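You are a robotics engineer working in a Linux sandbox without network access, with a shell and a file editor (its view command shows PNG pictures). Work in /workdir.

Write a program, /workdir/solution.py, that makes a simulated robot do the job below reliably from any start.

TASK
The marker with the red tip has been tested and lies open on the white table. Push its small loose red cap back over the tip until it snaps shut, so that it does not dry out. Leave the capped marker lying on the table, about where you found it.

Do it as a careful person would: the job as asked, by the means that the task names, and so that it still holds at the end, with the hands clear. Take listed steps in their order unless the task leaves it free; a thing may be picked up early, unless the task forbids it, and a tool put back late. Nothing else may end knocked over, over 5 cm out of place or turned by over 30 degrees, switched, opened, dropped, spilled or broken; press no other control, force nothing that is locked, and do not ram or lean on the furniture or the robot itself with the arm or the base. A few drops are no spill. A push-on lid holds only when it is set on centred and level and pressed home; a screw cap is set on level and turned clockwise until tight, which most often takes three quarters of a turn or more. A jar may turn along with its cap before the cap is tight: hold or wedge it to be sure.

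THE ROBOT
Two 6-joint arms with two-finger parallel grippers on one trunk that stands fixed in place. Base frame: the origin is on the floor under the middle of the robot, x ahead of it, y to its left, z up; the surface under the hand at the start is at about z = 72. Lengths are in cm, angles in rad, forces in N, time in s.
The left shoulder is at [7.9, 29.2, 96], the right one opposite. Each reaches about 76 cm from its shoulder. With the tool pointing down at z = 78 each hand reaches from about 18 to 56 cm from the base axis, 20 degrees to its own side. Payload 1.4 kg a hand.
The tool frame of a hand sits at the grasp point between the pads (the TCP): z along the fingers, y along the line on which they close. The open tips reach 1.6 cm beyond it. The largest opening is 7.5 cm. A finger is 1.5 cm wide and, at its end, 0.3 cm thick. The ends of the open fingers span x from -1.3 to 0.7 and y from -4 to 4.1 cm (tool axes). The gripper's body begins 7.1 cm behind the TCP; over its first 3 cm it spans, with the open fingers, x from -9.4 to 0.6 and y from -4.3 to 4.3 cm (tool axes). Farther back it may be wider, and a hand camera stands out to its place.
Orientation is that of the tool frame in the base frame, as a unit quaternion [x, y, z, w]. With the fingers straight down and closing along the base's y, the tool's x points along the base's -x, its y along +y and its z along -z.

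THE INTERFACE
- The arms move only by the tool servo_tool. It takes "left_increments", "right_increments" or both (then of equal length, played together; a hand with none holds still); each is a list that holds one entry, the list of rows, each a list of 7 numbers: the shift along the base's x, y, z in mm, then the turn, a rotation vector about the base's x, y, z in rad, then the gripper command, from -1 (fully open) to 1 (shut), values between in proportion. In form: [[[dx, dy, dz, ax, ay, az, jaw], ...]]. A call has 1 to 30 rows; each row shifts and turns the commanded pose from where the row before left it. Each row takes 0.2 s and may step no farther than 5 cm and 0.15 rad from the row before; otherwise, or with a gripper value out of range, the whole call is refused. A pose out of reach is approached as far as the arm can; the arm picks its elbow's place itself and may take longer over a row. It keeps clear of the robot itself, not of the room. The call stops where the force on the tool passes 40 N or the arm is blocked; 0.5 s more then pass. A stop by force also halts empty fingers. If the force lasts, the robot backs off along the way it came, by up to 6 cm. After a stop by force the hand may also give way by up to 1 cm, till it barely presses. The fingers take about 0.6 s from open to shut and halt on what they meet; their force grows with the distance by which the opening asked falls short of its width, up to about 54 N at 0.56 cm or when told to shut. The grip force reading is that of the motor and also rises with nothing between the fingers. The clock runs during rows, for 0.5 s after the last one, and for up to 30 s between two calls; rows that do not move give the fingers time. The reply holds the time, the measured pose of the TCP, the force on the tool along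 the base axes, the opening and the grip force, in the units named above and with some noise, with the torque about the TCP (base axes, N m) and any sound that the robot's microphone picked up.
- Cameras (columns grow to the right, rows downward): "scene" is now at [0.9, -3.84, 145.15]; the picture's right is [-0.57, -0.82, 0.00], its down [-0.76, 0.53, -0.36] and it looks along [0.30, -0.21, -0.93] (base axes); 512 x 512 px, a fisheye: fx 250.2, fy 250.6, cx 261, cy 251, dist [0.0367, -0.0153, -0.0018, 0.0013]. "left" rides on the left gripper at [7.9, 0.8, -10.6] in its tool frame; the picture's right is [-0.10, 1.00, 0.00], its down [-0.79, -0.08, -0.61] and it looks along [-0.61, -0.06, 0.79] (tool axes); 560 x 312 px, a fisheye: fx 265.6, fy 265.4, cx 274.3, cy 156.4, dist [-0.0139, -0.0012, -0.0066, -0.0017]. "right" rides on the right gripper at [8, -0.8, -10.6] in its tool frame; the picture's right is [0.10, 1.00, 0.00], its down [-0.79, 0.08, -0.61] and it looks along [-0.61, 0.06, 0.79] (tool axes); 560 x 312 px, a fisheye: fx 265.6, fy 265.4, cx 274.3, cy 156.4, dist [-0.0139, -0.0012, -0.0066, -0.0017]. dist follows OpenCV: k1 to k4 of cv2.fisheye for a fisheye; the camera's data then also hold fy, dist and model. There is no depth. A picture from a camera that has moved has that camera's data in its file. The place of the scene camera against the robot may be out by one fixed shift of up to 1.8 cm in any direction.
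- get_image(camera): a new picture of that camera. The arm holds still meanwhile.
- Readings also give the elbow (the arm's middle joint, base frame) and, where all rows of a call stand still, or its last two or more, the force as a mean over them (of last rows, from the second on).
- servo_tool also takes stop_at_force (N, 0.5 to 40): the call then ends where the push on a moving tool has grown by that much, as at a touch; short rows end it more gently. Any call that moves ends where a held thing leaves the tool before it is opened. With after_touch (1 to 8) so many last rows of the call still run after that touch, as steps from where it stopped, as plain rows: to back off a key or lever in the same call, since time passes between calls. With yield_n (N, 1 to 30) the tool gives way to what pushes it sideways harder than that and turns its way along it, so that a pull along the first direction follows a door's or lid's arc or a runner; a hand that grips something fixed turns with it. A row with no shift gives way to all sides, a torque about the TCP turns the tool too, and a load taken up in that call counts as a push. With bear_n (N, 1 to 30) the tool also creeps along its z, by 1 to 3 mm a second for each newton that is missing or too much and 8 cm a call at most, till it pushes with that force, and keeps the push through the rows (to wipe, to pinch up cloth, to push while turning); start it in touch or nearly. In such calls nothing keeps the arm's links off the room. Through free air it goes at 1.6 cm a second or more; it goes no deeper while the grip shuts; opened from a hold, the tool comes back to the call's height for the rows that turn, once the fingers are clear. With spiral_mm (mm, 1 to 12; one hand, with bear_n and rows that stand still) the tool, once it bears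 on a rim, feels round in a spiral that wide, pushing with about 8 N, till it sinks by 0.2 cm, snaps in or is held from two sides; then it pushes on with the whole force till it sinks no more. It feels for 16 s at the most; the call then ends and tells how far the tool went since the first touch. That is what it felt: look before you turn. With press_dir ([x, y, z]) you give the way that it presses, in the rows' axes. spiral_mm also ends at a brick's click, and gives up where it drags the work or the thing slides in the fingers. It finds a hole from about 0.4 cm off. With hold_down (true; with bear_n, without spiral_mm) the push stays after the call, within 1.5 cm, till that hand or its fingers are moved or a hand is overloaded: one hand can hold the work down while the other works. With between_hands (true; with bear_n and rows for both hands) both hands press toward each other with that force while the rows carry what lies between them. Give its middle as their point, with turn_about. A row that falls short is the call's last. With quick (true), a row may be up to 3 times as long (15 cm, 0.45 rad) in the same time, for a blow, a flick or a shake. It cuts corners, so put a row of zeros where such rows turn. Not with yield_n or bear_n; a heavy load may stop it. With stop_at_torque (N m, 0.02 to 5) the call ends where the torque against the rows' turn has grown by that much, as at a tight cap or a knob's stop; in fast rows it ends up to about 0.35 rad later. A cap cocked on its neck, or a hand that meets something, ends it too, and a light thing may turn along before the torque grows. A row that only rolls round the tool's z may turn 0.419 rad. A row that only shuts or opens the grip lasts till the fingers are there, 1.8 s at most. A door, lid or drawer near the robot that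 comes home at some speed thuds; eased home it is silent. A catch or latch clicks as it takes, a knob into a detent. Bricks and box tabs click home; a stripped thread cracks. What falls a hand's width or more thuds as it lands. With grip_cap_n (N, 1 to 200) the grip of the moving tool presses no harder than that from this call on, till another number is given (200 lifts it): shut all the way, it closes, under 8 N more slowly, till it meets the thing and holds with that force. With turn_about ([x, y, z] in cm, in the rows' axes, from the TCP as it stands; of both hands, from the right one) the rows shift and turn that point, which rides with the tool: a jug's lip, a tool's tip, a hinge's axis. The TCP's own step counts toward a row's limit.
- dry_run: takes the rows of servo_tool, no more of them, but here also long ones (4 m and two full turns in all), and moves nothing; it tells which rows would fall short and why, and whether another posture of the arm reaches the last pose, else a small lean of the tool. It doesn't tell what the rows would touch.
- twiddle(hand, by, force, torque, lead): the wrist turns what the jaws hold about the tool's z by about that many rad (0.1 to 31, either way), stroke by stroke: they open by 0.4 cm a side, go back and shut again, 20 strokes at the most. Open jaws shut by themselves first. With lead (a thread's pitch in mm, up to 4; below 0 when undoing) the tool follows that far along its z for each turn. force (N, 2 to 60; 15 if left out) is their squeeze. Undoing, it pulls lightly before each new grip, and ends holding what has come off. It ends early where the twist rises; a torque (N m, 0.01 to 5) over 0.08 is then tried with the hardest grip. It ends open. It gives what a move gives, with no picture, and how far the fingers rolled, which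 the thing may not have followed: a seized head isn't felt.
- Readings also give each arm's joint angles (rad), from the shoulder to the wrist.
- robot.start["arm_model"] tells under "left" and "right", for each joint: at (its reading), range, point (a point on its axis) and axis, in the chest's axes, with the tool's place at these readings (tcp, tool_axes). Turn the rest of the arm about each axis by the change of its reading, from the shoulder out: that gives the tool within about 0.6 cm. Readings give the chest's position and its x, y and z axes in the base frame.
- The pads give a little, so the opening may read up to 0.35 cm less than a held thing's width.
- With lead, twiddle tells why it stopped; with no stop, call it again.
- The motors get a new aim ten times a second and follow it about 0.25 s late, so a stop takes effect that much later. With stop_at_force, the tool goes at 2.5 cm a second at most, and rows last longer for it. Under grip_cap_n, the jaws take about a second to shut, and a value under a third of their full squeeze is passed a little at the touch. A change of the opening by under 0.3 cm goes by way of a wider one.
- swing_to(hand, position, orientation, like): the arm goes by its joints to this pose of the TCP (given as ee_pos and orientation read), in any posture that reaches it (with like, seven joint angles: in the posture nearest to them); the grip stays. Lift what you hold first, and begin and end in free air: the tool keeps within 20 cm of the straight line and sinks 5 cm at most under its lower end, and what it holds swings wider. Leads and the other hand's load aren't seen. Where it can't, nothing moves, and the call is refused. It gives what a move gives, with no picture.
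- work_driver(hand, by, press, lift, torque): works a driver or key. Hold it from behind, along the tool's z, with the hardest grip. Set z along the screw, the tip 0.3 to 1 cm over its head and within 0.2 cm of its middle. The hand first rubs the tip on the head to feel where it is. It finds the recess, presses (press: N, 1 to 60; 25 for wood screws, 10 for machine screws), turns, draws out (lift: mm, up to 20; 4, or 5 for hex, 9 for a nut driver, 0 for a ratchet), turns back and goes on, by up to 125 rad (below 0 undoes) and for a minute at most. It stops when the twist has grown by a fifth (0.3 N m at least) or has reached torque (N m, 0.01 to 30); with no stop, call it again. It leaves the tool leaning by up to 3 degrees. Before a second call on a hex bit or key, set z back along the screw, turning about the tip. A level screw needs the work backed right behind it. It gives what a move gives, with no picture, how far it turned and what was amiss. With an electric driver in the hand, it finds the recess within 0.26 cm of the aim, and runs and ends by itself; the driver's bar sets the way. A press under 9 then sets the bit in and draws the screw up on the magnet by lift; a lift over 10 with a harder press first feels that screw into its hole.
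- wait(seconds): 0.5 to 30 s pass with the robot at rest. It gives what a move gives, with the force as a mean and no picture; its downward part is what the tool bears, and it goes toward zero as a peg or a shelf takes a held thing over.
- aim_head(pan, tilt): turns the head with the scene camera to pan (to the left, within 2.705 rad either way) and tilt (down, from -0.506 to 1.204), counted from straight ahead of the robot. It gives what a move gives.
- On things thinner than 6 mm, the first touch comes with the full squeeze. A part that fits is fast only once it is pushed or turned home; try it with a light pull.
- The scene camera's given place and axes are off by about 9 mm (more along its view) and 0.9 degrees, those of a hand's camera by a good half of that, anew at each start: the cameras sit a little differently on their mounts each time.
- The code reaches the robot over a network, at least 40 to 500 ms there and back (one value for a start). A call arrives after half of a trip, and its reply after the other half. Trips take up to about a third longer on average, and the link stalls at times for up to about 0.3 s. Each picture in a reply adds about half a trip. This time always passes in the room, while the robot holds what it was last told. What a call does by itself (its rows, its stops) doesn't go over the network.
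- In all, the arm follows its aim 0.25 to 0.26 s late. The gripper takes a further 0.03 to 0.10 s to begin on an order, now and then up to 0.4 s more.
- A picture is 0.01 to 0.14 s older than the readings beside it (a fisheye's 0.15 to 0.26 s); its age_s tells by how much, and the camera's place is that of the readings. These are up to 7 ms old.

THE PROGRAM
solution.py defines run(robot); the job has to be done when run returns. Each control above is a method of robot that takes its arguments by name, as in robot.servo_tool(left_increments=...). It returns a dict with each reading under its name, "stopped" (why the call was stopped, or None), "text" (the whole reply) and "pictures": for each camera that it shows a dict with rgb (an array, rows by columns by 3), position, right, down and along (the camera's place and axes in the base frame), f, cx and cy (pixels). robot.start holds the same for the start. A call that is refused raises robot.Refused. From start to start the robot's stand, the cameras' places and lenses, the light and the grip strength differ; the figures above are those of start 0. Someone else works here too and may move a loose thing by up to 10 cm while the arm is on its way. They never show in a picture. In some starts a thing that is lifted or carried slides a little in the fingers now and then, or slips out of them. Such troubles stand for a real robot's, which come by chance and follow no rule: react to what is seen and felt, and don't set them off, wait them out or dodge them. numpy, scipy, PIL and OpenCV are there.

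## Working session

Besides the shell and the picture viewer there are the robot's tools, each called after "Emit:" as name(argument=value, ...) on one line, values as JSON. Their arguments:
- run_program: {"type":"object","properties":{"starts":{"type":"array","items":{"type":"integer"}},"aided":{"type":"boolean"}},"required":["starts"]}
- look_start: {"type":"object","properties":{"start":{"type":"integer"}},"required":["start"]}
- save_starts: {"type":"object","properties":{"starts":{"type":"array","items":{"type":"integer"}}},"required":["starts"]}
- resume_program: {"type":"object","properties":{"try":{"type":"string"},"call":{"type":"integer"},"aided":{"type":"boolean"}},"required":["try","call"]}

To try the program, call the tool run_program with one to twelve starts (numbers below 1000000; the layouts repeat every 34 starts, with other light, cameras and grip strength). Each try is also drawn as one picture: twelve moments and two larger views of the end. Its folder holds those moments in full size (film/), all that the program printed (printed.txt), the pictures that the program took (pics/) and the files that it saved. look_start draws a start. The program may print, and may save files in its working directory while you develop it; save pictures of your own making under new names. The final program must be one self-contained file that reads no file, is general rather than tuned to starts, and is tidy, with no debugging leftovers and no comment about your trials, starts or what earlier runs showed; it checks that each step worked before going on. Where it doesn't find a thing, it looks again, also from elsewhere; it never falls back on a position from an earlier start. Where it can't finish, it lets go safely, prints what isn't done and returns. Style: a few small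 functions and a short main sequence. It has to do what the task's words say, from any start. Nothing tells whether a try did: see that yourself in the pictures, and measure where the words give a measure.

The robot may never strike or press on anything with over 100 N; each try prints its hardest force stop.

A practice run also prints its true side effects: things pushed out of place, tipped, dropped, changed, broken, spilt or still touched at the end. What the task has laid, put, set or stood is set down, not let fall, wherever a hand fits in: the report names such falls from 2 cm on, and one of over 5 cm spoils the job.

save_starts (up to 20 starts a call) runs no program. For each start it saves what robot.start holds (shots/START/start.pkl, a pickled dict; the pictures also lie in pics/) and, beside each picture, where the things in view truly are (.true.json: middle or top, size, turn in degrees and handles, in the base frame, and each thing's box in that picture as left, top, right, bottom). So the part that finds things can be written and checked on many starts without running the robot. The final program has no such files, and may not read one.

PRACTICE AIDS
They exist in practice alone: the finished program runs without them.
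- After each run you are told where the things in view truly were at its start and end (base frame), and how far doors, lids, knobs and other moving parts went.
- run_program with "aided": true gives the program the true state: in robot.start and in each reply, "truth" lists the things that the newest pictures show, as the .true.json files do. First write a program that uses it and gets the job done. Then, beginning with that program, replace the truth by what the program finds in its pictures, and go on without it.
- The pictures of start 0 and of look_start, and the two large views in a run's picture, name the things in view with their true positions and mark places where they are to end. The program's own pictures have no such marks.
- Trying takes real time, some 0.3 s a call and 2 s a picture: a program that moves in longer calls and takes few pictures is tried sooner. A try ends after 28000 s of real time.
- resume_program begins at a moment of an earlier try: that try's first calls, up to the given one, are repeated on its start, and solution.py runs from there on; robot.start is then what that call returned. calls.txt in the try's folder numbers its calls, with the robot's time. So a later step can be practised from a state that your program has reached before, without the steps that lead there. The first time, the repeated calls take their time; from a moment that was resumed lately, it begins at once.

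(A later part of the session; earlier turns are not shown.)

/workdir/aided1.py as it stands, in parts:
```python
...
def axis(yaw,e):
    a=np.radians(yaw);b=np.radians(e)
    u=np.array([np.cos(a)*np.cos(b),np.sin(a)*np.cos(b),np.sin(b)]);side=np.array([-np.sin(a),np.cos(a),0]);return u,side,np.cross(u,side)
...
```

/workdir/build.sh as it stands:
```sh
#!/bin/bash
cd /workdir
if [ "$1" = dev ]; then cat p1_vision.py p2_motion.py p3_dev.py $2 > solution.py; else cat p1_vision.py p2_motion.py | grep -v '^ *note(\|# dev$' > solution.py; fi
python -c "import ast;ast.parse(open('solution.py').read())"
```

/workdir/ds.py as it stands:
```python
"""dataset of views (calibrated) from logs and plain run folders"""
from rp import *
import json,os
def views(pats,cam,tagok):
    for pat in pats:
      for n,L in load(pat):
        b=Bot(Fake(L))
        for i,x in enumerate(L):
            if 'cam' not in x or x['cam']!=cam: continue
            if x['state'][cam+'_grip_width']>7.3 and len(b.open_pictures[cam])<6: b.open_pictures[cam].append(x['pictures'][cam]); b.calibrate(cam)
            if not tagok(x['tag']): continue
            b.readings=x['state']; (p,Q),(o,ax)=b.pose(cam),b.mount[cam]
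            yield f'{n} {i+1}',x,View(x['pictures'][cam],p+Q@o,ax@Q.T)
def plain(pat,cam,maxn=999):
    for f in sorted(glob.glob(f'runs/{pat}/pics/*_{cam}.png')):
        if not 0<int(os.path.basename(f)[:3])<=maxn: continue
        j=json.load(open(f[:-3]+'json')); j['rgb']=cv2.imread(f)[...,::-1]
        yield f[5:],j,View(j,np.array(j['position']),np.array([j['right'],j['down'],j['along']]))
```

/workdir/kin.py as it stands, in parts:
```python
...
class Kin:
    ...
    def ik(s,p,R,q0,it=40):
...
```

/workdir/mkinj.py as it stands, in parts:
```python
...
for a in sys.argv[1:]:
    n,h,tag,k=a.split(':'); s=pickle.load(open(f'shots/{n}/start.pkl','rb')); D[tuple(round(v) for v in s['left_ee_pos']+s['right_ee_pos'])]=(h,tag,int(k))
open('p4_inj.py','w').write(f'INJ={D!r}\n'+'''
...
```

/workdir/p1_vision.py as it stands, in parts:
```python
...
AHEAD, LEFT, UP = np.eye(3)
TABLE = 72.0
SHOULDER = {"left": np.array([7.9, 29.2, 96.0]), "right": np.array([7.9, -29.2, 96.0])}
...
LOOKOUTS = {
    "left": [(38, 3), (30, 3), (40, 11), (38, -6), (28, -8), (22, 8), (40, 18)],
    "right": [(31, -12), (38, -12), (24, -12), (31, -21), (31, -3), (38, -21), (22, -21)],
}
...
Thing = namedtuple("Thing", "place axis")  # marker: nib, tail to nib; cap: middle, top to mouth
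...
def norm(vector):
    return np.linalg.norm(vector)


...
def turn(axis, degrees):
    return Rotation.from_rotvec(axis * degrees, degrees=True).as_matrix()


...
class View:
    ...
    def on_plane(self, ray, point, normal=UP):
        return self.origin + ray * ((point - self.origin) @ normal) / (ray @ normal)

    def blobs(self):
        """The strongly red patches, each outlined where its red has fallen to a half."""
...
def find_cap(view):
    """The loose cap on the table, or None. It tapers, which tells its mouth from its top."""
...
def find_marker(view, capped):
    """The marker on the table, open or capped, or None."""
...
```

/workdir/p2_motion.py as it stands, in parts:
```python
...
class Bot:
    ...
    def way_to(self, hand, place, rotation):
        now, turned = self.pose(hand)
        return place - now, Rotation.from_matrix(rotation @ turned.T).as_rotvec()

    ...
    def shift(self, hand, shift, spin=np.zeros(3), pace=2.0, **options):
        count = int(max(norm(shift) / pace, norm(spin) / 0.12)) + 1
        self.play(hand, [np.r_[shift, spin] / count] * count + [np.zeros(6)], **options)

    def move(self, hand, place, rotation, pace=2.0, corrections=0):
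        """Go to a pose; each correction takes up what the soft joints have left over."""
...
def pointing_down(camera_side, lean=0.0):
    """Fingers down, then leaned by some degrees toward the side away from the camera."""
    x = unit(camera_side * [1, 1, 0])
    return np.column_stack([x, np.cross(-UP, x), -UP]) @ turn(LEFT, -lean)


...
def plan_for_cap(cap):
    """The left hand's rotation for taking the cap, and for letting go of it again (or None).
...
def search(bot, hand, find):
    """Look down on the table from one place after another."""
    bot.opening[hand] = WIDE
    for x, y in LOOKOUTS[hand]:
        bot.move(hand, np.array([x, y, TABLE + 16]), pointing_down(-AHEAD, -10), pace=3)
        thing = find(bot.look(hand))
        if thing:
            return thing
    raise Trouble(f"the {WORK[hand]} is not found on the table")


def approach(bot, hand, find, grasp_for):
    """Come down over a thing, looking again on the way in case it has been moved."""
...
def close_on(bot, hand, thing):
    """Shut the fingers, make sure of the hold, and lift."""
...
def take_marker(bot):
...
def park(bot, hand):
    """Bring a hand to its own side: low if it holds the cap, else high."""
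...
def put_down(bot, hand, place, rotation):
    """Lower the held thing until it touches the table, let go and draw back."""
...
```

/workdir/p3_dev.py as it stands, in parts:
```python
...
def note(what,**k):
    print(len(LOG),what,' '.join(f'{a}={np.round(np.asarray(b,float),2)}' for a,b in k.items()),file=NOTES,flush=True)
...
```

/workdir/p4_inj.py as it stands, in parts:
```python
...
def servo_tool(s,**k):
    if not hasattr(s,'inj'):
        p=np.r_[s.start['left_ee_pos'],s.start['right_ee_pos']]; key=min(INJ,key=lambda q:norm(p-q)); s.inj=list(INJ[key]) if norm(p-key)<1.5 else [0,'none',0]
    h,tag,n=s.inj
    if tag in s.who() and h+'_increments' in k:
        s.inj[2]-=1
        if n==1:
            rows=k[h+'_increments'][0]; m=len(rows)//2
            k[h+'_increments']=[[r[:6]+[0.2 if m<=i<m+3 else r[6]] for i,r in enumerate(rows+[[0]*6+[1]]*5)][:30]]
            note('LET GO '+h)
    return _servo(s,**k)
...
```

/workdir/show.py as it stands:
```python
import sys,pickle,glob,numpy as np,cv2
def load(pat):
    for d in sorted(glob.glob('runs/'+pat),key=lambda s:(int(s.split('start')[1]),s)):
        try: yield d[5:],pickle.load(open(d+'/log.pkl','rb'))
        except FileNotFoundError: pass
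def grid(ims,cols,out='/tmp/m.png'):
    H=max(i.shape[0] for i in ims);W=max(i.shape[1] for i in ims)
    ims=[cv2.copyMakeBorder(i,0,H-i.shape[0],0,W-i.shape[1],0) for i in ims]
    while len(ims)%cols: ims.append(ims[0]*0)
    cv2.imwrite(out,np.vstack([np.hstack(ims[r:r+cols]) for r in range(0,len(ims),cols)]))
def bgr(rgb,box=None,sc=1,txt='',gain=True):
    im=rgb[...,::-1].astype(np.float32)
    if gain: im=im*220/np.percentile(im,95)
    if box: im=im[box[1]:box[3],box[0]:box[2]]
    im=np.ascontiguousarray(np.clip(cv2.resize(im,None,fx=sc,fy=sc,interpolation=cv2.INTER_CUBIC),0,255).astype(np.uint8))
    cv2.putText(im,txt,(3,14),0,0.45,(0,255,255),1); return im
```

```bash
cd /workdir; grep -v 'steer e' runs/017_start2/notes.txt | cut -c1-230 | sed -n '12,40p'; for s in 0 1 3 4 5; do echo == $s; grep 'LET GO\|reach\|cap place\|pushed\|check\|heard\|rock' runs/017_start$s/notes.txt | cut -c1-200; done
```

```text
38   pic right put_cap_on/meet t=53.7 m[39.1, -9.0, 77.3] 62 c[36.7, 0.0, 82.0] 65 
40 LET GO left 
52   pic left take_cap/approach/search t=85.0 m[36.3, -16.0, 72.8] 90 c[15.1, 3.1, 72.8] 90 
54   pic left take_cap/approach/search t=87.1 m[36.3, -16.0, 72.8] 90 c[15.1, 3.1, 72.8] 90 
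56   pic left take_cap/approach/search t=89.7 m[36.3, -16.0, 72.8] 90 c[15.1, 3.1, 72.8] 90 
57 take_cap/approach/search/move/shift/servo_tool ['left hand out of reach, approached as far as the arm can: row 4 (row 4: joint 4 at its end (1 is at the shoulder); short by 1.9 cm and 0.0 rad)'] None 
60   pic left take_cap/approach/search t=94.3 m[36.3, -16.0, 72.8] 90 c[15.1, 3.1, 72.8] 90 
62   pic left take_cap/approach/search t=96.5 m[36.3, -16.0, 72.8] 90 c[15.1, 3.1, 72.8] 90 
64   pic left take_cap/approach/search t=99.0 m[36.3, -16.0, 72.8] 90 c[15.1, 3.1, 72.8] 90 
65 take_cap/approach/search/move/shift/servo_tool ['left hand out of reach, approached as far as the arm can: row 4 (row 4: joint 4 at its end (1 is at the shoulder); short by 1.9 cm and 0.0 rad)'] None 
68   pic left take_cap/approach/search t=103.5 m[36.3, -16.0, 72.8] 90 c[15.1, 3.1, 72.8] 90 
70   pic left take_cap/approach/search t=105.6 m[36.3, -16.0, 72.8] 90 c[15.1, 3.1, 72.8] 90 
72   pic left take_cap/approach/search t=108.1 m[36.3, -16.0, 72.8] 90 c[15.1, 3.1, 72.8] 90 
73 take_cap/approach/search/move/shift/servo_tool ['left hand out of reach, approached as far as the arm can: row 4 (row 4: joint 4 at its end (1 is at the shoulder); short by 2.0 cm and 0.017 rad)'] None 
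76   pic left take_cap/approach/search t=112.7 m[36.3, -16.0, 72.8] 90 c[15.1, 3.1, 72.8] 90 
78   pic left take_cap/approach/search t=115.0 m[36.3, -16.0, 72.8] 90 c[15.1, 3.1, 72.8] 90 
80   pic left take_cap/approach/search t=117.5 m[36.3, -16.0, 72.8] 90 c[15.1, 3.1, 72.8] 90 
81 take_cap/approach/search/move/shift/servo_tool ['left hand out of reach, approached as far as the arm can: row 4 (row 4: joint 4 at its end (1 is at the shoulder); short by 2.0 cm and 0.0 rad)'] None 
84   pic left take_cap/approach/search t=122.0 m[36.3, -16.0, 72.8] 90 c[15.1, 3.1, 72.8] 90 
86   pic left take_cap/approach/search t=124.2 m[36.3, -16.0, 72.8] 90 c[15.1, 3.1, 72.8] 90 
88   pic left take_cap/approach/search t=126.6 m[36.3, -16.0, 72.8] 90 c[15.1, 3.1, 72.8] 90 
89 take_cap/approach/search/move/shift/servo_tool ['left hand out of reach, approached as far as the arm can: row 4 (row 4: joint 4 at its end (1 is at the shoulder); short by 1.9 cm and 0.017 rad)'] None 
== 0
9 cap place=[38.14  4.69 73.02] axis=[-0.02 -0.01 -1.  ]
27 LET GO right 
45 cap place=[38.14  4.49 72.99] axis=[-0.02 -0.01 -1.  ]
135 put_cap_on/press_home/shift/servo_tool ['heard: snap'] None 
135 pushed over=1.52 snapped=1.0 offset=[-2.55  0.04  0.08]
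147   pic right check_marker t=200.6 m[31.4, -10.2, 72.8] 90 c[25.9, -10.3, 72.9] 90 
147 check off=[-0.16 -0.23  0.  ] turn=0.04
== 1
9 cap place=[43.17  3.48 73.48] axis=[-0.01 -0.01 -1.  ]
99 put_cap_on/press_home/shift/servo_tool ['heard: snap'] None 
99 pushed over=1.22 snapped=1.0 offset=[-2.48 -0.03  0.22]
103 LET GO right 
126   pic right check_marker t=149.8 m[36.7, -10.0, 72.8] 90 c[31.1, -9.9, 72.9] 90 
126 check off=[ 0.28 -0.41  0.05] turn=1.99
== 3
9 cap place=[47.89  3.97 73.46] axis=[-0.02 -0.05 -1.  ]
30 LET GO left 
48 cap place=[35.57  9.94 72.63] axis=[ 0.29 -0.96  0.01]
68 cap place=[39.47  1.78 73.13] axis=[-0.37 -0.93  0.05]
86 cap place=[38.79  2.18 73.42] axis=[-0.03 -0.05 -1.  ]
177 put_cap_on/press_home/shift/servo_tool ['heard: snap'] None 
177 pushed over=1.31 snapped=1.0 offset=[-2.57  0.12  0.11]
188   pic right check_marker t=259.0 m[41.4, -9.7, 72.8] 90 c[35.8, -9.7, 72.9] 90 
188 check off=[-0.09  0.17  0.05] turn=0.53
== 4
9 cap place=[38.05  3.23 73.47] axis=[-0.   -0.07 -1.  ]
82 LET GO left 
83 put_cap_on/slide_on/steer/shift/servo_tool ['heard: thud'] None 
97 put_cap_on/press_home/shift/servo_tool ['heard: snap'] None 
97 pushed over=1.61 snapped=1.0 offset=[-2.57  0.07  0.26]
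109   pic right check_marker t=129.3 m[31.4, -9.9, 72.8] 90 c[25.9, -9.9, 72.9] 90 
109 check off=[-0.36  0.16 -0.13] turn=1.19
== 5
9 cap place=[43.39  3.94 73.58] axis=[ 0.02  0.02 -1.  ]
100 put_cap_on/press_home/shift/servo_tool ['heard: snap'] None 
100 pushed over=1.44 snapped=1.0 offset=[-2.55 -0.02  0.24]
105 LET GO right 
126   pic right check_marker t=136.2 m[36.8, -9.5, 72.8] 90 c[31.2, -9.5, 72.9] 90 
126 check off=[-0.05  0.44 -0.13] turn=1.05
```

View /workdir/runs/017_start2/film.png

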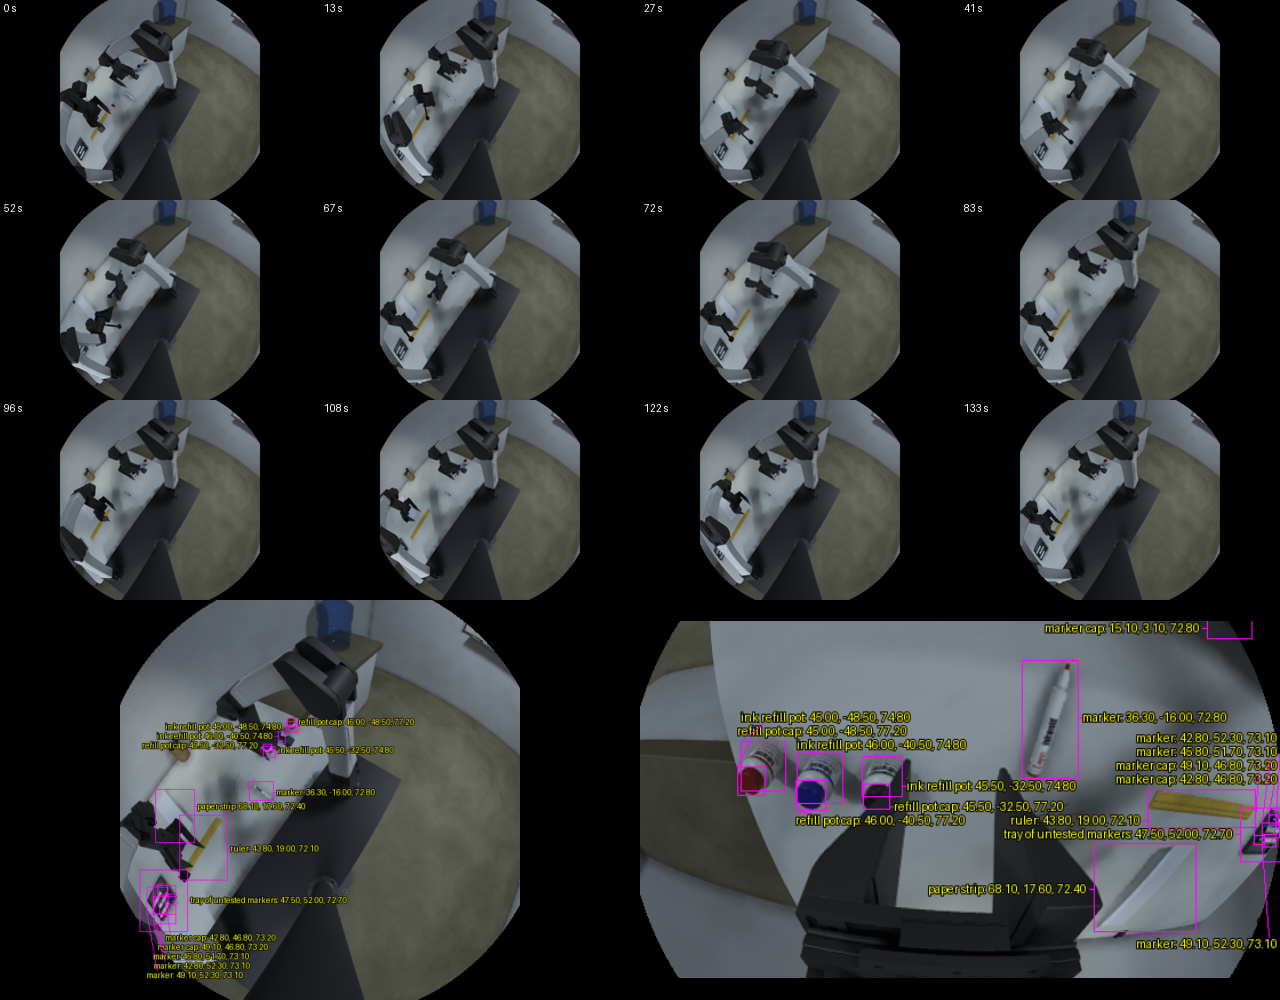

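```bash
cd /workdir && cat k6.py | head -20; cat > k8.py <<'E'
from rp import *
from kin import Kin
st=pickle.load(open('shots/0/start.pkl','rb'))
for h in('left','right'):
    K=Kin(st,h)
    for x,y in LOOKOUTS[h]+([(33,-6),(35,-4),(26,-4),(24,4)] if h=='left' else []):
        q,e=K.ik(np.array([x,y,88.]),pointing_down(-AHEAD,-10),K.at,80)
        print(h,x,y,round(e,2),np.round(np.minimum(q-K.rng[:,0],K.rng[:,1]-q).min(),2))
E
python k8.py
```

```text
from rp import *
from kin import Kin
np.set_printoptions(linewidth=200,suppress=True,precision=2)
s=pickle.load(open('shots/0/start.pkl','rb'))
K=Kin(s,'left')
def marg(p,R):
    q,e=K.ik(p,R,[.4,.8,1.7,.6,1.5,0]); return -1 if e>.05 else round(min((q-K.rng[:,0]).min(),(K.rng[:,1]-q).min()),2)
S=SHOULDER['left']
for lean in(-32,0,45):
  print('lean',lean,'cols: heading off radial -120..120 step 20')
  for r in(28,31,34,37,40,44):
    d=turn(UP,-45)@AHEAD; p=np.r_[(S+r*d)[:2],74]
    row=[]
    for h in range(-120,121,20):
        R=pointing_down(turn(UP,h)@-d,lean); row.append(min(marg(p-c*R[:,2],R) for c in(0,7)))
    print(r,p.round(),np.array(row))
left 38 3 0.0 0.08
left 30 3 0.0 0.32
left 40 11 0.0 0.16
left 38 -6 8.03 0.07
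left 28 -8 0.0 0.11
left 22 8 0.0 0.5
left 40 18 0.0 0.23
left 33 -6 1.13 0.0
left 35 -4 1.55 0.0
left 26 -4 0.0 0.28
left 24 4 0.0 0.44
right 31 -12 0.0 0.39
right 38 -12 0.0 0.24
right 24 -12 0.0 0.49
right 31 -21 0.0 0.43
right 31 -3 0.0 0.3
right 38 -21 0.0 0.3
right 22 -21 0.0 0.51
```

```bash
cd /workdir && python - <<'E'
def sub(f,a,b):
    s=open(f).read(); assert s.count(a)==1,(a,s.count(a)); open(f,'w').write(s.replace(a,b))
sub('p1_vision.py','[(38, 3), (30, 3), (40, 11), (38, -6), (28, -8), (22, 8), (40, 18)]','[(38, 3), (30, 3), (39, 12), (28, -6), (23, 4), (30, 12), (40, 18)]')
sub('p2_motion.py','''        bot.move(hand, np.array([x, y, TABLE + 16]), pointing_down(-AHEAD, -10), pace=3)
''','''        bot.shift(hand, *bot.way_to(hand, [x, y, TABLE + 16], pointing_down(-AHEAD, -10)), pace=3)
''')
E
cat > mkmove.py <<'E'
"""practice only: the robot first lays the things elsewhere.  args: start:capx,capy:markx,marky,turn"""
import sys,pickle
D={}
for a in sys.argv[1:]:
    n,c,m=a.split(':'); s=pickle.load(open(f'shots/{n}/start.pkl','rb')); D[tuple(round(v) for v in s['left_ee_pos']+s['right_ee_pos'])]=(eval(c),eval(m))
open('p4_mov.py','w').write(f'MOV={D!r}\n'+'''
_do=do_job
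def prelude(bot):
    s=bot.robot.start; p=np.r_[s['left_ee_pos'],s['right_ee_pos']]; c,m=MOV[min(MOV,key=lambda q:norm(p-q))]
    goal=np.array([*c,TABLE+2.8]); R=plan_for_cap(Thing(goal,-UP))[0]; lean=np.degrees(np.arccos(-R[2,2]))
    park(bot,'right')
    g=lambda cap:(cap.place+1.1*UP,pointing_down(SHOULDER['left']-cap.place,lean))
    cap=approach(bot,'left',find_cap,g); bot.move('left',*g(cap),pace=0.7,corrections=2); close_on(bot,'left',cap)
    put_down(bot,'left',goal,R)
    take_marker(bot); place,rot=bot.found_at['right']; rot=turn(UP,m[2])@rot
    put_down(bot,'right',np.array([m[0],m[1],place[2]])+2.3*rot[:,0],rot); park(bot,'right')
    bot.found_at={}; note('PRELUDE DONE')
def do_job(bot):
    if not hasattr(bot,'pre'):
        bot.pre=1
        try: prelude(bot)
        except Trouble as t: print('prelude:',t); bot.found_at.pop('right',0) if 'right' not in bot.held else 0
    _do(bot)
''')
E
python - <<'E'
import json,glob
for n in range(0,14):
    d=json.load(open(sorted(glob.glob(f'/workdir/shots/{n}/pics/*scene*.true.json'))[0])); d=d if isinstance(d,list) else d.get('things',d)
    print(n,[t['centre'] for t in d if t['name']=='marker' and t['centre'][1]<0],end='; ')
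E
python mkmove.py 3:57,1:51,-10,0 0:28.5,4:22,-10,0 2:46,-10:33,-24,20 1:38,12.5:36,-1,-25 7:52,-5:44,-19,-15 4:31,-3:27,-19,35 && ./build.sh dev p4_mov.py
```

```text
0 [[31.4, -10.0, 72.8]]; 1 [[36.4, -10.0, 72.8]]; 2 [[36.4, -15.0, 72.8]]; 3 [[41.4, -10.0, 72.8]]; 4 [[31.4, -10.0, 72.8]]; 5 [[36.4, -10.0, 72.8]]; 6 [[36.4, -15.0, 72.8]]; 7 [[41.4, -10.0, 72.8]]; 8 [[31.4, -10.0, 72.8]]; 9 [[36.4, -10.0, 72.8]]; 10 [[36.4, -15.0, 72.8]]; 11 [[41.4, -10.0, 72.8]]; 12 [[31.4, -10.0, 72.8]]; 13 [[36.4, -10.0, 72.8]]; 
```

Emit:
run_program(starts=[0,1,2,3,4,7], aided=true)

```text
start 0: the program ran to its end; ended at 455 s after 341 calls; force stops 0; side effects: none; picture: runs/018_start0/film.png
truly, at the start (base frame, cm): marker middle [31.4, -10.0, 72.8], turned -90.0 degrees; refill pot cap middle [40.5, -27.5, 77.2], turned -2.0 degrees; ruler middle [38.8, 24.0, 72.1], turned -88.0 degrees; marker cap middle [38.0, 4.0, 73.7], turned -90.0 degrees; ink refill pot middle [40.5, -27.5, 74.8], turned -2.0 degrees; refill pot cap middle [41.0, -35.5, 77.2], turned -16.0 degrees; ink refill pot middle [41.0, -35.5, 74.8], turned -16.0 degrees; refill pot cap middle [40.0, -43.5, 77.2], turned -32.0 degrees; ink refill pot middle [40.0, -43.5, 74.8], turned -32.0 degrees; paper strip middle [63.1, 22.6, 72.4], its own corners [[48.2, 27.2, 72.0], [48.3, 17.9, 73.8], [78.0, 18.2, 73.3], [77.9, 27.6, 72.0]], 100% lying open; marker cap middle [37.8, 51.8, 73.2], turned 178.0 degrees; marker cap middle [44.1, 51.8, 73.2], turned 2.0 degrees
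truly, at the end (base frame, cm): marker middle [22.2, -10.2, 72.8], turned -89.0 degrees; refill pot cap middle [40.5, -27.5, 77.2], turned -2.0 degrees; ink refill pot middle [40.5, -27.5, 74.8], turned -2.0 degrees; refill pot cap middle [41.0, -35.5, 77.2], turned -16.0 degrees; ink refill pot middle [41.0, -35.5, 74.8], turned -16.0 degrees; marker cap middle [28.7, 2.9, 73.7], turned -102.0 degrees; ruler middle [38.8, 24.0, 72.1], turned -88.0 degrees; refill pot cap middle [40.0, -43.5, 77.2], turned -32.0 degrees; ink refill pot middle [40.0, -43.5, 74.8], turned -32.0 degrees; paper strip middle [63.1, 22.6, 72.4], its own corners [[48.2, 27.2, 72.0], [48.3, 17.9, 73.8], [78.0, 18.2, 73.3], [77.9, 27.6, 72.0]], 100% lying open; marker cap middle [37.8, 51.8, 73.2], turned 178.0 degrees; marker cap middle [44.1, 51.8, 73.2], turned 2.0 degrees; marker middle [40.8, 56.7, 73.1], turned -2.0 degrees
Setback: the right hand does not get over the marker.
Setback: the left hand does not get over the cap.
Setback: the left hand cannot reach [23.   4.3 79.3].
Setback: the marker is not found on the table.
Setback: the left hand does not get over the cap.
Setback: the left hand does not get over the cap.
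Not done: capping the marker.

start 1: the program ran to its end; ended at 187 s after 146 calls; force stops 0; side effects: marker red was pushed out of place; picture: runs/018_start1/film.png
truly, at the start (base frame, cm): marker middle [36.4, -10.0, 72.8], turned -90.0 degrees; refill pot cap middle [45.5, -27.5, 77.2], turned -2.0 degrees; ink refill pot middle [45.5, -27.5, 74.8], turned -2.0 degrees; refill pot cap middle [46.0, -35.5, 77.2], turned -16.0 degrees; ink refill pot middle [46.0, -35.5, 74.8], turned -16.0 degrees; marker cap middle [43.0, 4.0, 73.7], turned -90.0 degrees; refill pot cap middle [45.0, -43.5, 77.2], turned -32.0 degrees; ink refill pot middle [45.0, -43.5, 74.8], turned -32.0 degrees; ruler middle [43.8, 24.0, 72.1], turned -88.0 degrees
truly, at the end (base frame, cm): marker middle [36.0, -2.1, 72.8], turned -117.0 degrees; marker cap middle [31.0, 0.4, 72.9], turned 63.0 degrees; ruler middle [43.8, 24.0, 72.1], turned -88.0 degrees; refill pot cap middle [45.5, -27.5, 77.2], turned -2.0 degrees; ink refill pot middle [45.5, -27.5, 74.8], turned -2.0 degrees; refill pot cap middle [46.0, -35.5, 77.2], turned -16.0 degrees; ink refill pot middle [46.0, -35.5, 74.8], turned -16.0 degrees; paper strip middle [68.1, 22.6, 72.4], its own corners [[53.2, 27.2, 72.0], [53.3, 17.9, 73.8], [83.0, 18.2, 73.3], [82.9, 27.6, 72.0]], 100% lying open; marker cap middle [42.8, 51.8, 73.2], turned 178.0 degrees; marker cap middle [49.1, 51.8, 73.2], turned 2.0 degrees; refill pot cap middle [45.0, -43.5, 77.2], turned -32.0 degrees; ink refill pot middle [45.0, -43.5, 74.8], turned -32.0 degrees; marker middle [45.8, 56.7, 73.1], turned -2.0 degrees
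The marker is capped and lies where it was found.

start 2: the program ran to its end; ended at 220 s after 149 calls; force stops 0; side effects: marker red was pushed out of place; picture: runs/018_start2/film.png
truly, at the start (base frame, cm): marker middle [36.4, -15.0, 72.8], turned -90.0 degrees; refill pot cap middle [45.5, -32.5, 77.2], turned -2.0 degrees; ink refill pot middle [45.5, -32.5, 74.8], turned -2.0 degrees; refill pot cap middle [46.0, -40.5, 77.2], turned -16.0 degrees; marker cap middle [43.0, -1.0, 73.7], turned -90.0 degrees; ink refill pot middle [46.0, -40.5, 74.8], turned -16.0 degrees; refill pot cap middle [45.0, -48.5, 77.2], turned -32.0 degrees; ruler middle [43.8, 19.0, 72.1], turned -88.0 degrees; ink refill pot middle [45.0, -48.5, 74.8], turned -32.0 degrees
truly, at the end (base frame, cm): marker middle [33.1, -24.9, 72.8], turned -73.0 degrees; marker cap middle [27.9, -26.6, 72.9], turned 108.0 degrees; refill pot cap middle [45.5, -32.5, 77.2], turned -2.0 degrees; ink refill pot middle [45.5, -32.5, 74.8], turned -2.0 degrees; ruler middle [43.8, 19.0, 72.1], turned -88.0 degrees; refill pot cap middle [46.0, -40.5, 77.2], turned -16.0 degrees; ink refill pot middle [46.0, -40.5, 74.8], turned -16.0 degrees; refill pot cap middle [45.0, -48.5, 77.2], turned -32.0 degrees; ink refill pot middle [45.0, -48.5, 74.8], turned -32.0 degrees; marker cap middle [42.8, 46.8, 73.2], turned 178.0 degrees; marker cap middle [49.1, 46.8, 73.2], turned 2.0 degrees; paper strip middle [68.1, 17.6, 72.4], its own corners [[53.2, 22.2, 72.0], [53.3, 12.9, 73.8], [83.0, 13.2, 73.3], [82.9, 22.6, 72.0]], 100% lying open; marker middle [45.8, 51.7, 73.1], turned -2.0 degrees; marker middle [42.8, 52.3, 73.1], turned 178.0 degrees; tray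 of untested markers middle [47.5, 52.0, 72.7], turned -90.0 degrees; marker middle [49.1, 52.3, 73.1], turned 2.0 degrees
The marker is capped and lies where it was found.

start 3: the program ran to its end; ended at 201 s after 152 calls; force stops 0; side effects: none; picture: runs/018_start3/film.png
truly, at the start (base frame, cm): marker middle [41.4, -10.0, 72.8], turned -90.0 degrees; refill pot cap middle [50.5, -27.5, 77.2], turned -2.0 degrees; ink refill pot middle [50.5, -27.5, 74.8], turned -2.0 degrees; refill pot cap middle [51.0, -35.5, 77.2], turned -16.0 degrees; ink refill pot middle [51.0, -35.5, 74.8], turned -16.0 degrees; refill pot cap middle [50.0, -43.5, 77.2], turned -32.0 degrees; marker cap middle [48.0, 4.0, 73.7], turned -90.0 degrees; ink refill pot middle [50.0, -43.5, 74.8], turned -32.0 degrees; ruler middle [48.8, 24.0, 72.1], turned -88.0 degrees
truly, at the end (base frame, cm): marker middle [50.9, -10.4, 72.8], turned -92.0 degrees; marker cap middle [45.4, -10.1, 72.9], turned 87.0 degrees; refill pot cap middle [50.5, -27.5, 77.2], turned -2.0 degrees; ink refill pot middle [50.5, -27.5, 74.8], turned -2.0 degrees; refill pot cap middle [51.0, -35.5, 77.2], turned -16.0 degrees; ruler middle [48.8, 24.0, 72.1], turned -88.0 degrees; ink refill pot middle [51.0, -35.5, 74.8], turned -16.0 degrees; refill pot cap middle [50.0, -43.5, 77.2], turned -32.0 degrees; ink refill pot middle [50.0, -43.5, 74.8], turned -32.0 degrees; paper strip middle [73.1, 22.6, 72.4], its own corners [[58.2, 27.2, 72.0], [58.3, 17.9, 73.8], [88.0, 18.2, 73.3], [87.9, 27.6, 72.0]], 100% lying open; marker cap middle [47.8, 51.8, 73.2], turned 178.0 degrees; pen cup middle [91.8, -2.1, 77.3], turned -90.0 degrees; marker cap middle [54.1, 51.8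, 73.2], turned 2.0 degrees
The marker is capped and lies where it was found.

start 4: the program ran to its end; ended at 197 s after 154 calls; force stops 0; side effects: marker red was pushed out of place; picture: runs/018_start4/film.png
truly, at the start (base frame, cm): marker middle [31.4, -10.0, 72.8], turned -90.0 degrees; marker cap middle [38.0, 4.0, 73.7], turned -90.0 degrees; ruler middle [38.8, 24.0, 72.1], turned -88.0 degrees; refill pot cap middle [40.5, -27.5, 77.2], turned -2.0 degrees; ink refill pot middle [40.5, -27.5, 74.8], turned -2.0 degrees; refill pot cap middle [41.0, -35.5, 77.2], turned -16.0 degrees; paper strip middle [63.1, 22.6, 72.4], its own corners [[48.2, 27.2, 72.0], [48.3, 17.9, 73.8], [78.0, 18.2, 73.3], [77.9, 27.6, 72.0]], 100% lying open; ink refill pot middle [41.0, -35.5, 74.8], turned -16.0 degrees; refill pot cap middle [40.0, -43.5, 77.2], turned -32.0 degrees; ink refill pot middle [40.0, -43.5, 74.8], turned -32.0 degrees; marker cap middle [37.8, 51.8, 73.2], turned 178.0 degrees; marker cap middle [44.1, 51.8, 73.2], turned 2.0 degrees
truly, at the end (base frame, cm): marker middle [26.7, -20.1, 72.8], turned -57.0 degrees; marker cap middle [22.1, -23.2, 72.9], turned 123.0 degrees; refill pot cap middle [40.5, -27.5, 77.2], turned -2.0 degrees; ink refill pot middle [40.5, -27.5, 74.8], turned -2.0 degrees; ruler middle [38.8, 24.0, 72.1], turned -88.0 degrees; refill pot cap middle [41.0, -35.5, 77.2], turned -16.0 degrees; ink refill pot middle [41.0, -35.5, 74.8], turned -16.0 degrees; refill pot cap middle [40.0, -43.5, 77.2], turned -32.0 degrees; ink refill pot middle [40.0, -43.5, 74.8], turned -32.0 degrees; paper strip middle [63.1, 22.6, 72.4], its own corners [[48.2, 27.2, 72.0], [48.3, 17.9,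 73.8], [78.0, 18.2, 73.3], [77.9, 27.6, 72.0]], 100% lying open; marker cap middle [37.8, 51.8, 73.2], turned 178.0 degrees; marker cap middle [44.1, 51.8, 73.2], turned 2.0 degrees; marker middle [40.8, 56.7, 73.1], turned -2.0 degrees
The marker is capped and lies where it was found.

start 7: the program ran to its end; ended at 191 s after 149 calls; force stops 0; side effects: marker red was pushed out of place; picture: runs/018_start7/film.png
truly, at the start (base frame, cm): marker middle [41.4, -10.0, 72.8], turned -90.0 degrees; refill pot cap middle [50.5, -27.5, 77.2], turned -2.0 degrees; marker cap middle [48.0, 4.0, 73.7], turned -90.0 degrees; ink refill pot middle [50.5, -27.5, 74.8], turned -2.0 degrees; refill pot cap middle [51.0, -35.5, 77.2], turned -16.0 degrees; ink refill pot middle [51.0, -35.5, 74.8], turned -16.0 degrees; ruler middle [48.8, 24.0, 72.1], turned -88.0 degrees; refill pot cap middle [50.0, -43.5, 77.2], turned -32.0 degrees; ink refill pot middle [50.0, -43.5, 74.8], turned -32.0 degrees
truly, at the end (base frame, cm): marker middle [43.8, -19.6, 72.8], turned -106.0 degrees; marker cap middle [38.4, -18.1, 72.9], turned 73.0 degrees; refill pot cap middle [50.5, -27.5, 77.2], turned -2.0 degrees; ink refill pot middle [50.5, -27.5, 74.8], turned -2.0 degrees; refill pot cap middle [51.0, -35.5, 77.2], turned -16.0 degrees; ink refill pot middle [51.0, -35.5, 74.8], turned -16.0 degrees; ruler middle [48.8, 24.0, 72.1], turned -88.0 degrees; refill pot cap middle [50.0, -43.5, 77.2], turned -32.0 degrees; ink refill pot middle [50.0, -43.5, 74.8], turned -32.0 degrees; marker cap middle [47.8, 51.8, 73.2], turned 178.0 degrees; paper strip middle [73.1, 22.6, 72.4], its own corners [[58.2, 27.2, 72.0], [58.3, 17.9, 73.8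], [88.0, 18.2, 73.3], [87.9, 27.6, 72.0]], 100% lying open; marker cap middle [54.1, 51.8, 73.2], turned 2.0 degrees
The marker is capped and lies where it was found.
```

```bash
cd /workdir; grep -v 'steer e' runs/018_start0/notes.txt | sed 's/servo_tool//; s/out of reach, approached as far as the arm can//' | cut -c1-190 | sed -n '8,62p'; for s in 1 2 3 4 7; do echo == $s; grep 'PRELUDE\|reach\|pushed\|check \|rock' runs/018_start$s/notes.txt | sed 's/servo_tool//; s/out of reach, approached as far as the arm can//' | cut -c1-200; done
```

```text
34 prelude/put_down/move/shift ["right hand : row 1 (row 1: the arm would meet the robot's body; short by 0.5 cm and 0.0 rad)"] None 
35 prelude/put_down/touch_down ["right hand : row 1 (row 1: the arm would meet the robot's body; short by 0.0 cm and 0.0 rad)"] None 
38 PRELUDE DONE 
41   pic left take_cap/approach/search t=64.1 m[22.2, -10.2, 72.8] 90 c[28.5, 2.9, 73.7] 0 
43   pic left take_cap/approach/search t=66.1 m[22.2, -10.2, 72.8] 90 c[28.5, 2.9, 73.7] 0 
44 take_cap/approach/move/shift ["left hand : row 8 (row 8: the arm would meet the robot's body; short by 1.1 cm and 0.105 rad)"] None 
45   pic left take_cap/approach t=69.2 m[22.2, -10.2, 72.8] 90 c[28.5, 2.9, 73.7] 0 
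47   pic left take_cap/approach/search t=72.0 m[22.2, -10.2, 72.8] 90 c[28.5, 2.9, 73.7] 0 
49   pic left take_cap/approach/search t=74.0 m[22.2, -10.2, 72.8] 90 c[28.5, 2.9, 73.7] 0 
51   pic left take_cap/approach t=77.5 m[22.2, -10.2, 72.8] 90 c[28.5, 2.9, 73.7] 0 
54   pic left take_cap/approach t=80.9 m[22.2, -10.2, 72.8] 90 c[28.5, 2.9, 73.7] 0 
54 cap place=[28.7   3.83 73.04] axis=[-0.02  0.01 -1.  ]
62   pic right take_marker/approach/search t=94.0 m[22.2, -10.2, 72.8] 90 c[33.0, 15.0, 78.0] 1 
64   pic right take_marker/approach/search t=96.0 m[22.2, -10.2, 72.8] 90 c[33.0, 15.0, 78.0] 1 
66   pic right take_marker/approach/search t=98.5 m[22.2, -10.2, 72.8] 90 c[33.0, 15.0, 78.0] 1 
68   pic right take_marker/approach t=100.8 m[22.2, -10.2, 72.8] 90 c[33.0, 15.0, 78.0] 1 
70   pic right take_marker/approach/search t=103.3 m[22.2, -10.2, 72.8] 90 c[33.0, 15.0, 78.0] 1 
72   pic right take_marker/approach/search t=105.2 m[22.2, -10.2, 72.8] 90 c[33.0, 15.0, 78.0] 1 
74   pic right take_marker/approach/search t=107.7 m[22.2, -10.2, 72.8] 90 c[33.0, 15.0, 78.0] 1 
76   pic right take_marker/approach t=110.0 m[22.2, -10.2, 72.8] 90 c[33.0, 15.0, 78.0] 1 
78   pic right take_marker/approach/search t=112.4 m[22.2, -10.2, 72.8] 90 c[33.0, 15.1, 78.0] 1 
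80   pic right take_marker/approach/search t=114.3 m[22.2, -10.2, 72.8] 90 c[33.0, 15.1, 78.0] 1 
82   pic right take_marker/approach/search t=116.7 m[22.2, -10.2, 72.8] 90 c[33.0, 15.1, 78.0] 1 
84   pic right take_marker/approach t=119.0 m[22.2, -10.2, 72.8] 90 c[33.0, 15.1, 78.0] 1 
86   pic right take_marker/approach/search t=121.4 m[22.2, -10.2, 72.8] 90 c[33.0, 15.1, 78.0] 1 
88   pic right take_marker/approach/search t=123.4 m[22.2, -10.2, 72.8] 90 c[33.0, 15.1, 78.0] 1 
90   pic right take_marker/approach/search t=125.8 m[22.2, -10.2, 72.8] 90 c[33.0, 15.1, 78.0] 1 
92   pic right take_marker/approach t=128.2 m[22.2, -10.2, 72.8] 90 c[33.0, 15.1, 78.0] 1 
94   pic right take_marker/approach/search t=130.6 m[22.2, -10.2, 72.8] 90 c[33.0, 15.1, 78.0] 1 
96   pic right take_marker/approach/search t=132.6 m[22.2, -10.2, 72.8] 90 c[33.0, 15.1, 78.0] 1 
98   pic right take_marker/approach/search t=134.9 m[22.2, -10.2, 72.8] 90 c[33.0, 15.1, 78.0] 2 
100   pic right take_marker/approach t=137.3 m[22.2, -10.2, 72.8] 90 c[33.0, 15.1, 78.0] 2 
102   pic right take_marker/approach/search t=139.7 m[22.2, -10.2, 72.8] 90 c[33.0, 15.1, 78.0] 2 
104   pic right take_marker/approach/search t=141.6 m[22.2, -10.2, 72.8] 90 c[33.0, 15.1, 78.0] 2 
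106   pic right take_marker/approach/search t=143.9 m[22.2, -10.2, 72.8] 90 c[33.0, 15.1, 78.0] 2 
108   pic right take_marker/approach t=146.3 m[22.2, -10.2, 72.8] 90 c[33.0, 15.1, 78.0] 2 
110   pic right take_marker/approach/search t=148.6 m[22.2, -10.2, 72.8] 90 c[33.0, 15.1, 78.0] 2 
112   pic right take_marker/approach/search t=150.6 m[22.2, -10.2, 72.8] 90 c[33.0, 15.1, 78.0] 2 
114   pic right take_marker/approach/search t=152.9 m[22.2, -10.2, 72.8] 90 c[33.0, 15.1, 78.0] 2 
116   pic right take_marker/approach t=155.3 m[22.2, -10.2, 72.8] 90 c[33.0, 15.1, 78.0] 2 
118   pic right take_marker/approach/search t=157.7 m[22.2, -10.2, 72.8] 90 c[33.0, 15.1, 78.1] 2 
120   pic right take_marker/approach/search t=159.7 m[22.2, -10.2, 72.8] 90 c[33.0, 15.1, 78.1] 2 
122   pic right take_marker/approach/search t=162.0 m[22.2, -10.2, 72.8] 90 c[33.0, 15.1, 78.1] 2 
124   pic right take_marker/approach t=164.4 m[22.2, -10.2, 72.8] 90 c[33.0, 15.1, 78.1] 2 
126   pic right take_marker/approach/search t=166.7 m[22.2, -10.2, 72.8] 90 c[33.0, 15.1, 78.1] 2 
128   pic right take_marker/approach/search t=168.6 m[22.2, -10.2, 72.8] 90 c[33.0, 15.1, 78.1] 2 
130   pic right take_marker/approach/search t=171.0 m[22.2, -10.2, 72.8] 90 c[33.0, 15.1, 78.1] 2 
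141   pic left take_cap/approach/search t=191.7 m[22.2, -10.2, 72.8] 90 c[28.5, 2.8, 73.7] 0 
143   pic left take_cap/approach/search t=193.7 m[22.2, -10.2, 72.8] 90 c[28.5, 2.8, 73.7] 0 
144 take_cap/approach/move/shift ["left hand : row 8 (row 8: the arm would meet the robot's body; short by 1.1 cm and 0.105 rad)"] None 
145   pic left take_cap/approach t=196.7 m[22.2, -10.2, 72.8] 90 c[28.5, 2.8, 73.7] 0 
147   pic left take_cap/approach/search t=199.4 m[22.2, -10.2, 72.8] 90 c[28.5, 2.8, 73.7] 0 
149   pic left take_cap/approach/search t=201.4 m[22.2, -10.2, 72.8] 90 c[28.5, 2.8, 73.7] 0 
150 take_cap/approach/move/shift ["left hand : row 7 (row 7: the arm would meet the robot's body; short by 0.5 cm and 0.035 rad)"] None 
151   pic left take_cap/approach t=204.2 m[22.2, -10.2, 72.8] 90 c[28.5, 2.8, 73.7] 0 
== 1
40 PRELUDE DONE 
135 pushed over=1.83 snapped=1.0 offset=[-2.96  0.02  0.05]
147 check off=[ 0.21  0.09 -0.05] turn=0.38
== 2
41 PRELUDE DONE 
138 pushed over=1.0 snapped=1.0 offset=[-2.41  0.    0.07]
150 check off=[-0.54 -0.18  0.  ] turn=0.69
== 3
42 PRELUDE DONE 
141 pushed over=1.67 snapped=1.0 offset=[-2.64  0.09  0.02]
153 check off=[-0.14  0.16 -0.02] turn=1.43
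== 4
42 PRELUDE DONE 
143 pushed over=1.06 snapped=1.0 offset=[-2.48  0.06  0.18]
155 check off=[ 0.03 -0.13  0.08] turn=1.73
== 7
44 PRELUDE DONE 
138 pushed over=1.05 snapped=1.0 offset=[-2.45  0.02  0.17]
150 check off=[-0.55 -0.26  0.13] turn=0.68
```

```bash
cd /workdir && cat > t11.py <<'E'
from ds import *
ims=[]
for cam,idx in(('left',(41,43,45,51)),('right',(62,64,66,68))):
  for n,x,v in views(['018_start0'],cam,lambda t:True):
    if int(n.split()[1]) not in idx: continue
    t=find_cap(v) if cam=='left' else find_marker(v,False)
    print(n,x['state'][cam+'_ee_pos'],t and (t.place.round(1),t.axis.round(2)),[(v.on_plane(b.ray,72.8*UP).round(1).tolist(),round(b.span*norm(v.on_plane(b.ray,72.8*UP)-v.origin),2)) for b in v.blobs()])
    ims.append(bgr(x['pictures'][cam]['rgb'],None,0.8,n))
grid(ims,3)
E
python t11.py
```

```text
018_start0 41 [38.19, 3.3, 88.33] None [([27.6, -9.4, 72.8], np.float64(1.37)), ([40.0, -49.8, 72.8], np.float64(3.93))]
018_start0 43 [30.01, 2.89, 87.22] (array([27.8,  3.9, 73.6]), array([ 0.05, -0.01,  1.  ])) [([28.0, 3.9, 72.8], np.float64(2.09)), ([27.9, -9.1, 72.8], np.float64(1.3)), ([41.0, -48.5, 72.8], np.float64(3.88))]
018_start0 45 [24.41, 4.04, 81.68] None []
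018_start0 51 [26.33, 5.51, 81.74] (array([28.2,  4.1, 73.3]), array([-0.01, -0.01, -1.  ])) [([28.5, 3.8, 72.8], np.float64(3.36)), ([42.3, -48.4, 72.8], np.float64(2.53))]
018_start0 62 [31.03, -12.17, 88.02] None [([28.4, -10.2, 72.8], np.float64(1.38)), ([31.3, 20.0, 72.8], np.float64(2.78)), ([45.6, -48.3, 72.8], np.float64(4.0))]
018_start0 64 [37.76, -11.53, 88.04] None [([30.5, 18.5, 72.8], np.float64(2.31)), ([44.4, -49.0, 72.8], np.float64(3.94)), ([44.3, -43.4, 72.8], np.float64(0.86))]
018_start0 66 [24.3, -12.38, 87.68] (array([ 15.8, -10.8,  72.8]), array([-1.  , -0.09,  0.  ])) [([15.8, -10.8, 72.8], np.float64(0.45)), ([28.5, -9.6, 72.8], np.float64(1.3)), ([32.7, 21.7, 72.8], np.float64(3.34)), ([46.9, -47.5, 72.8], np.float64(3.96))]
018_start0 68 [19.62, -10.45, 80.56] None [([29.3, -8.9, 72.8], np.float64(0.66)), ([45.7, -45.8, 72.8], np.float64(2.62)), ([53.0, -51.6, 72.8], np.float64(4.53)), ([37.4, 26.7, 72.8], np.float64(4.83))]
```

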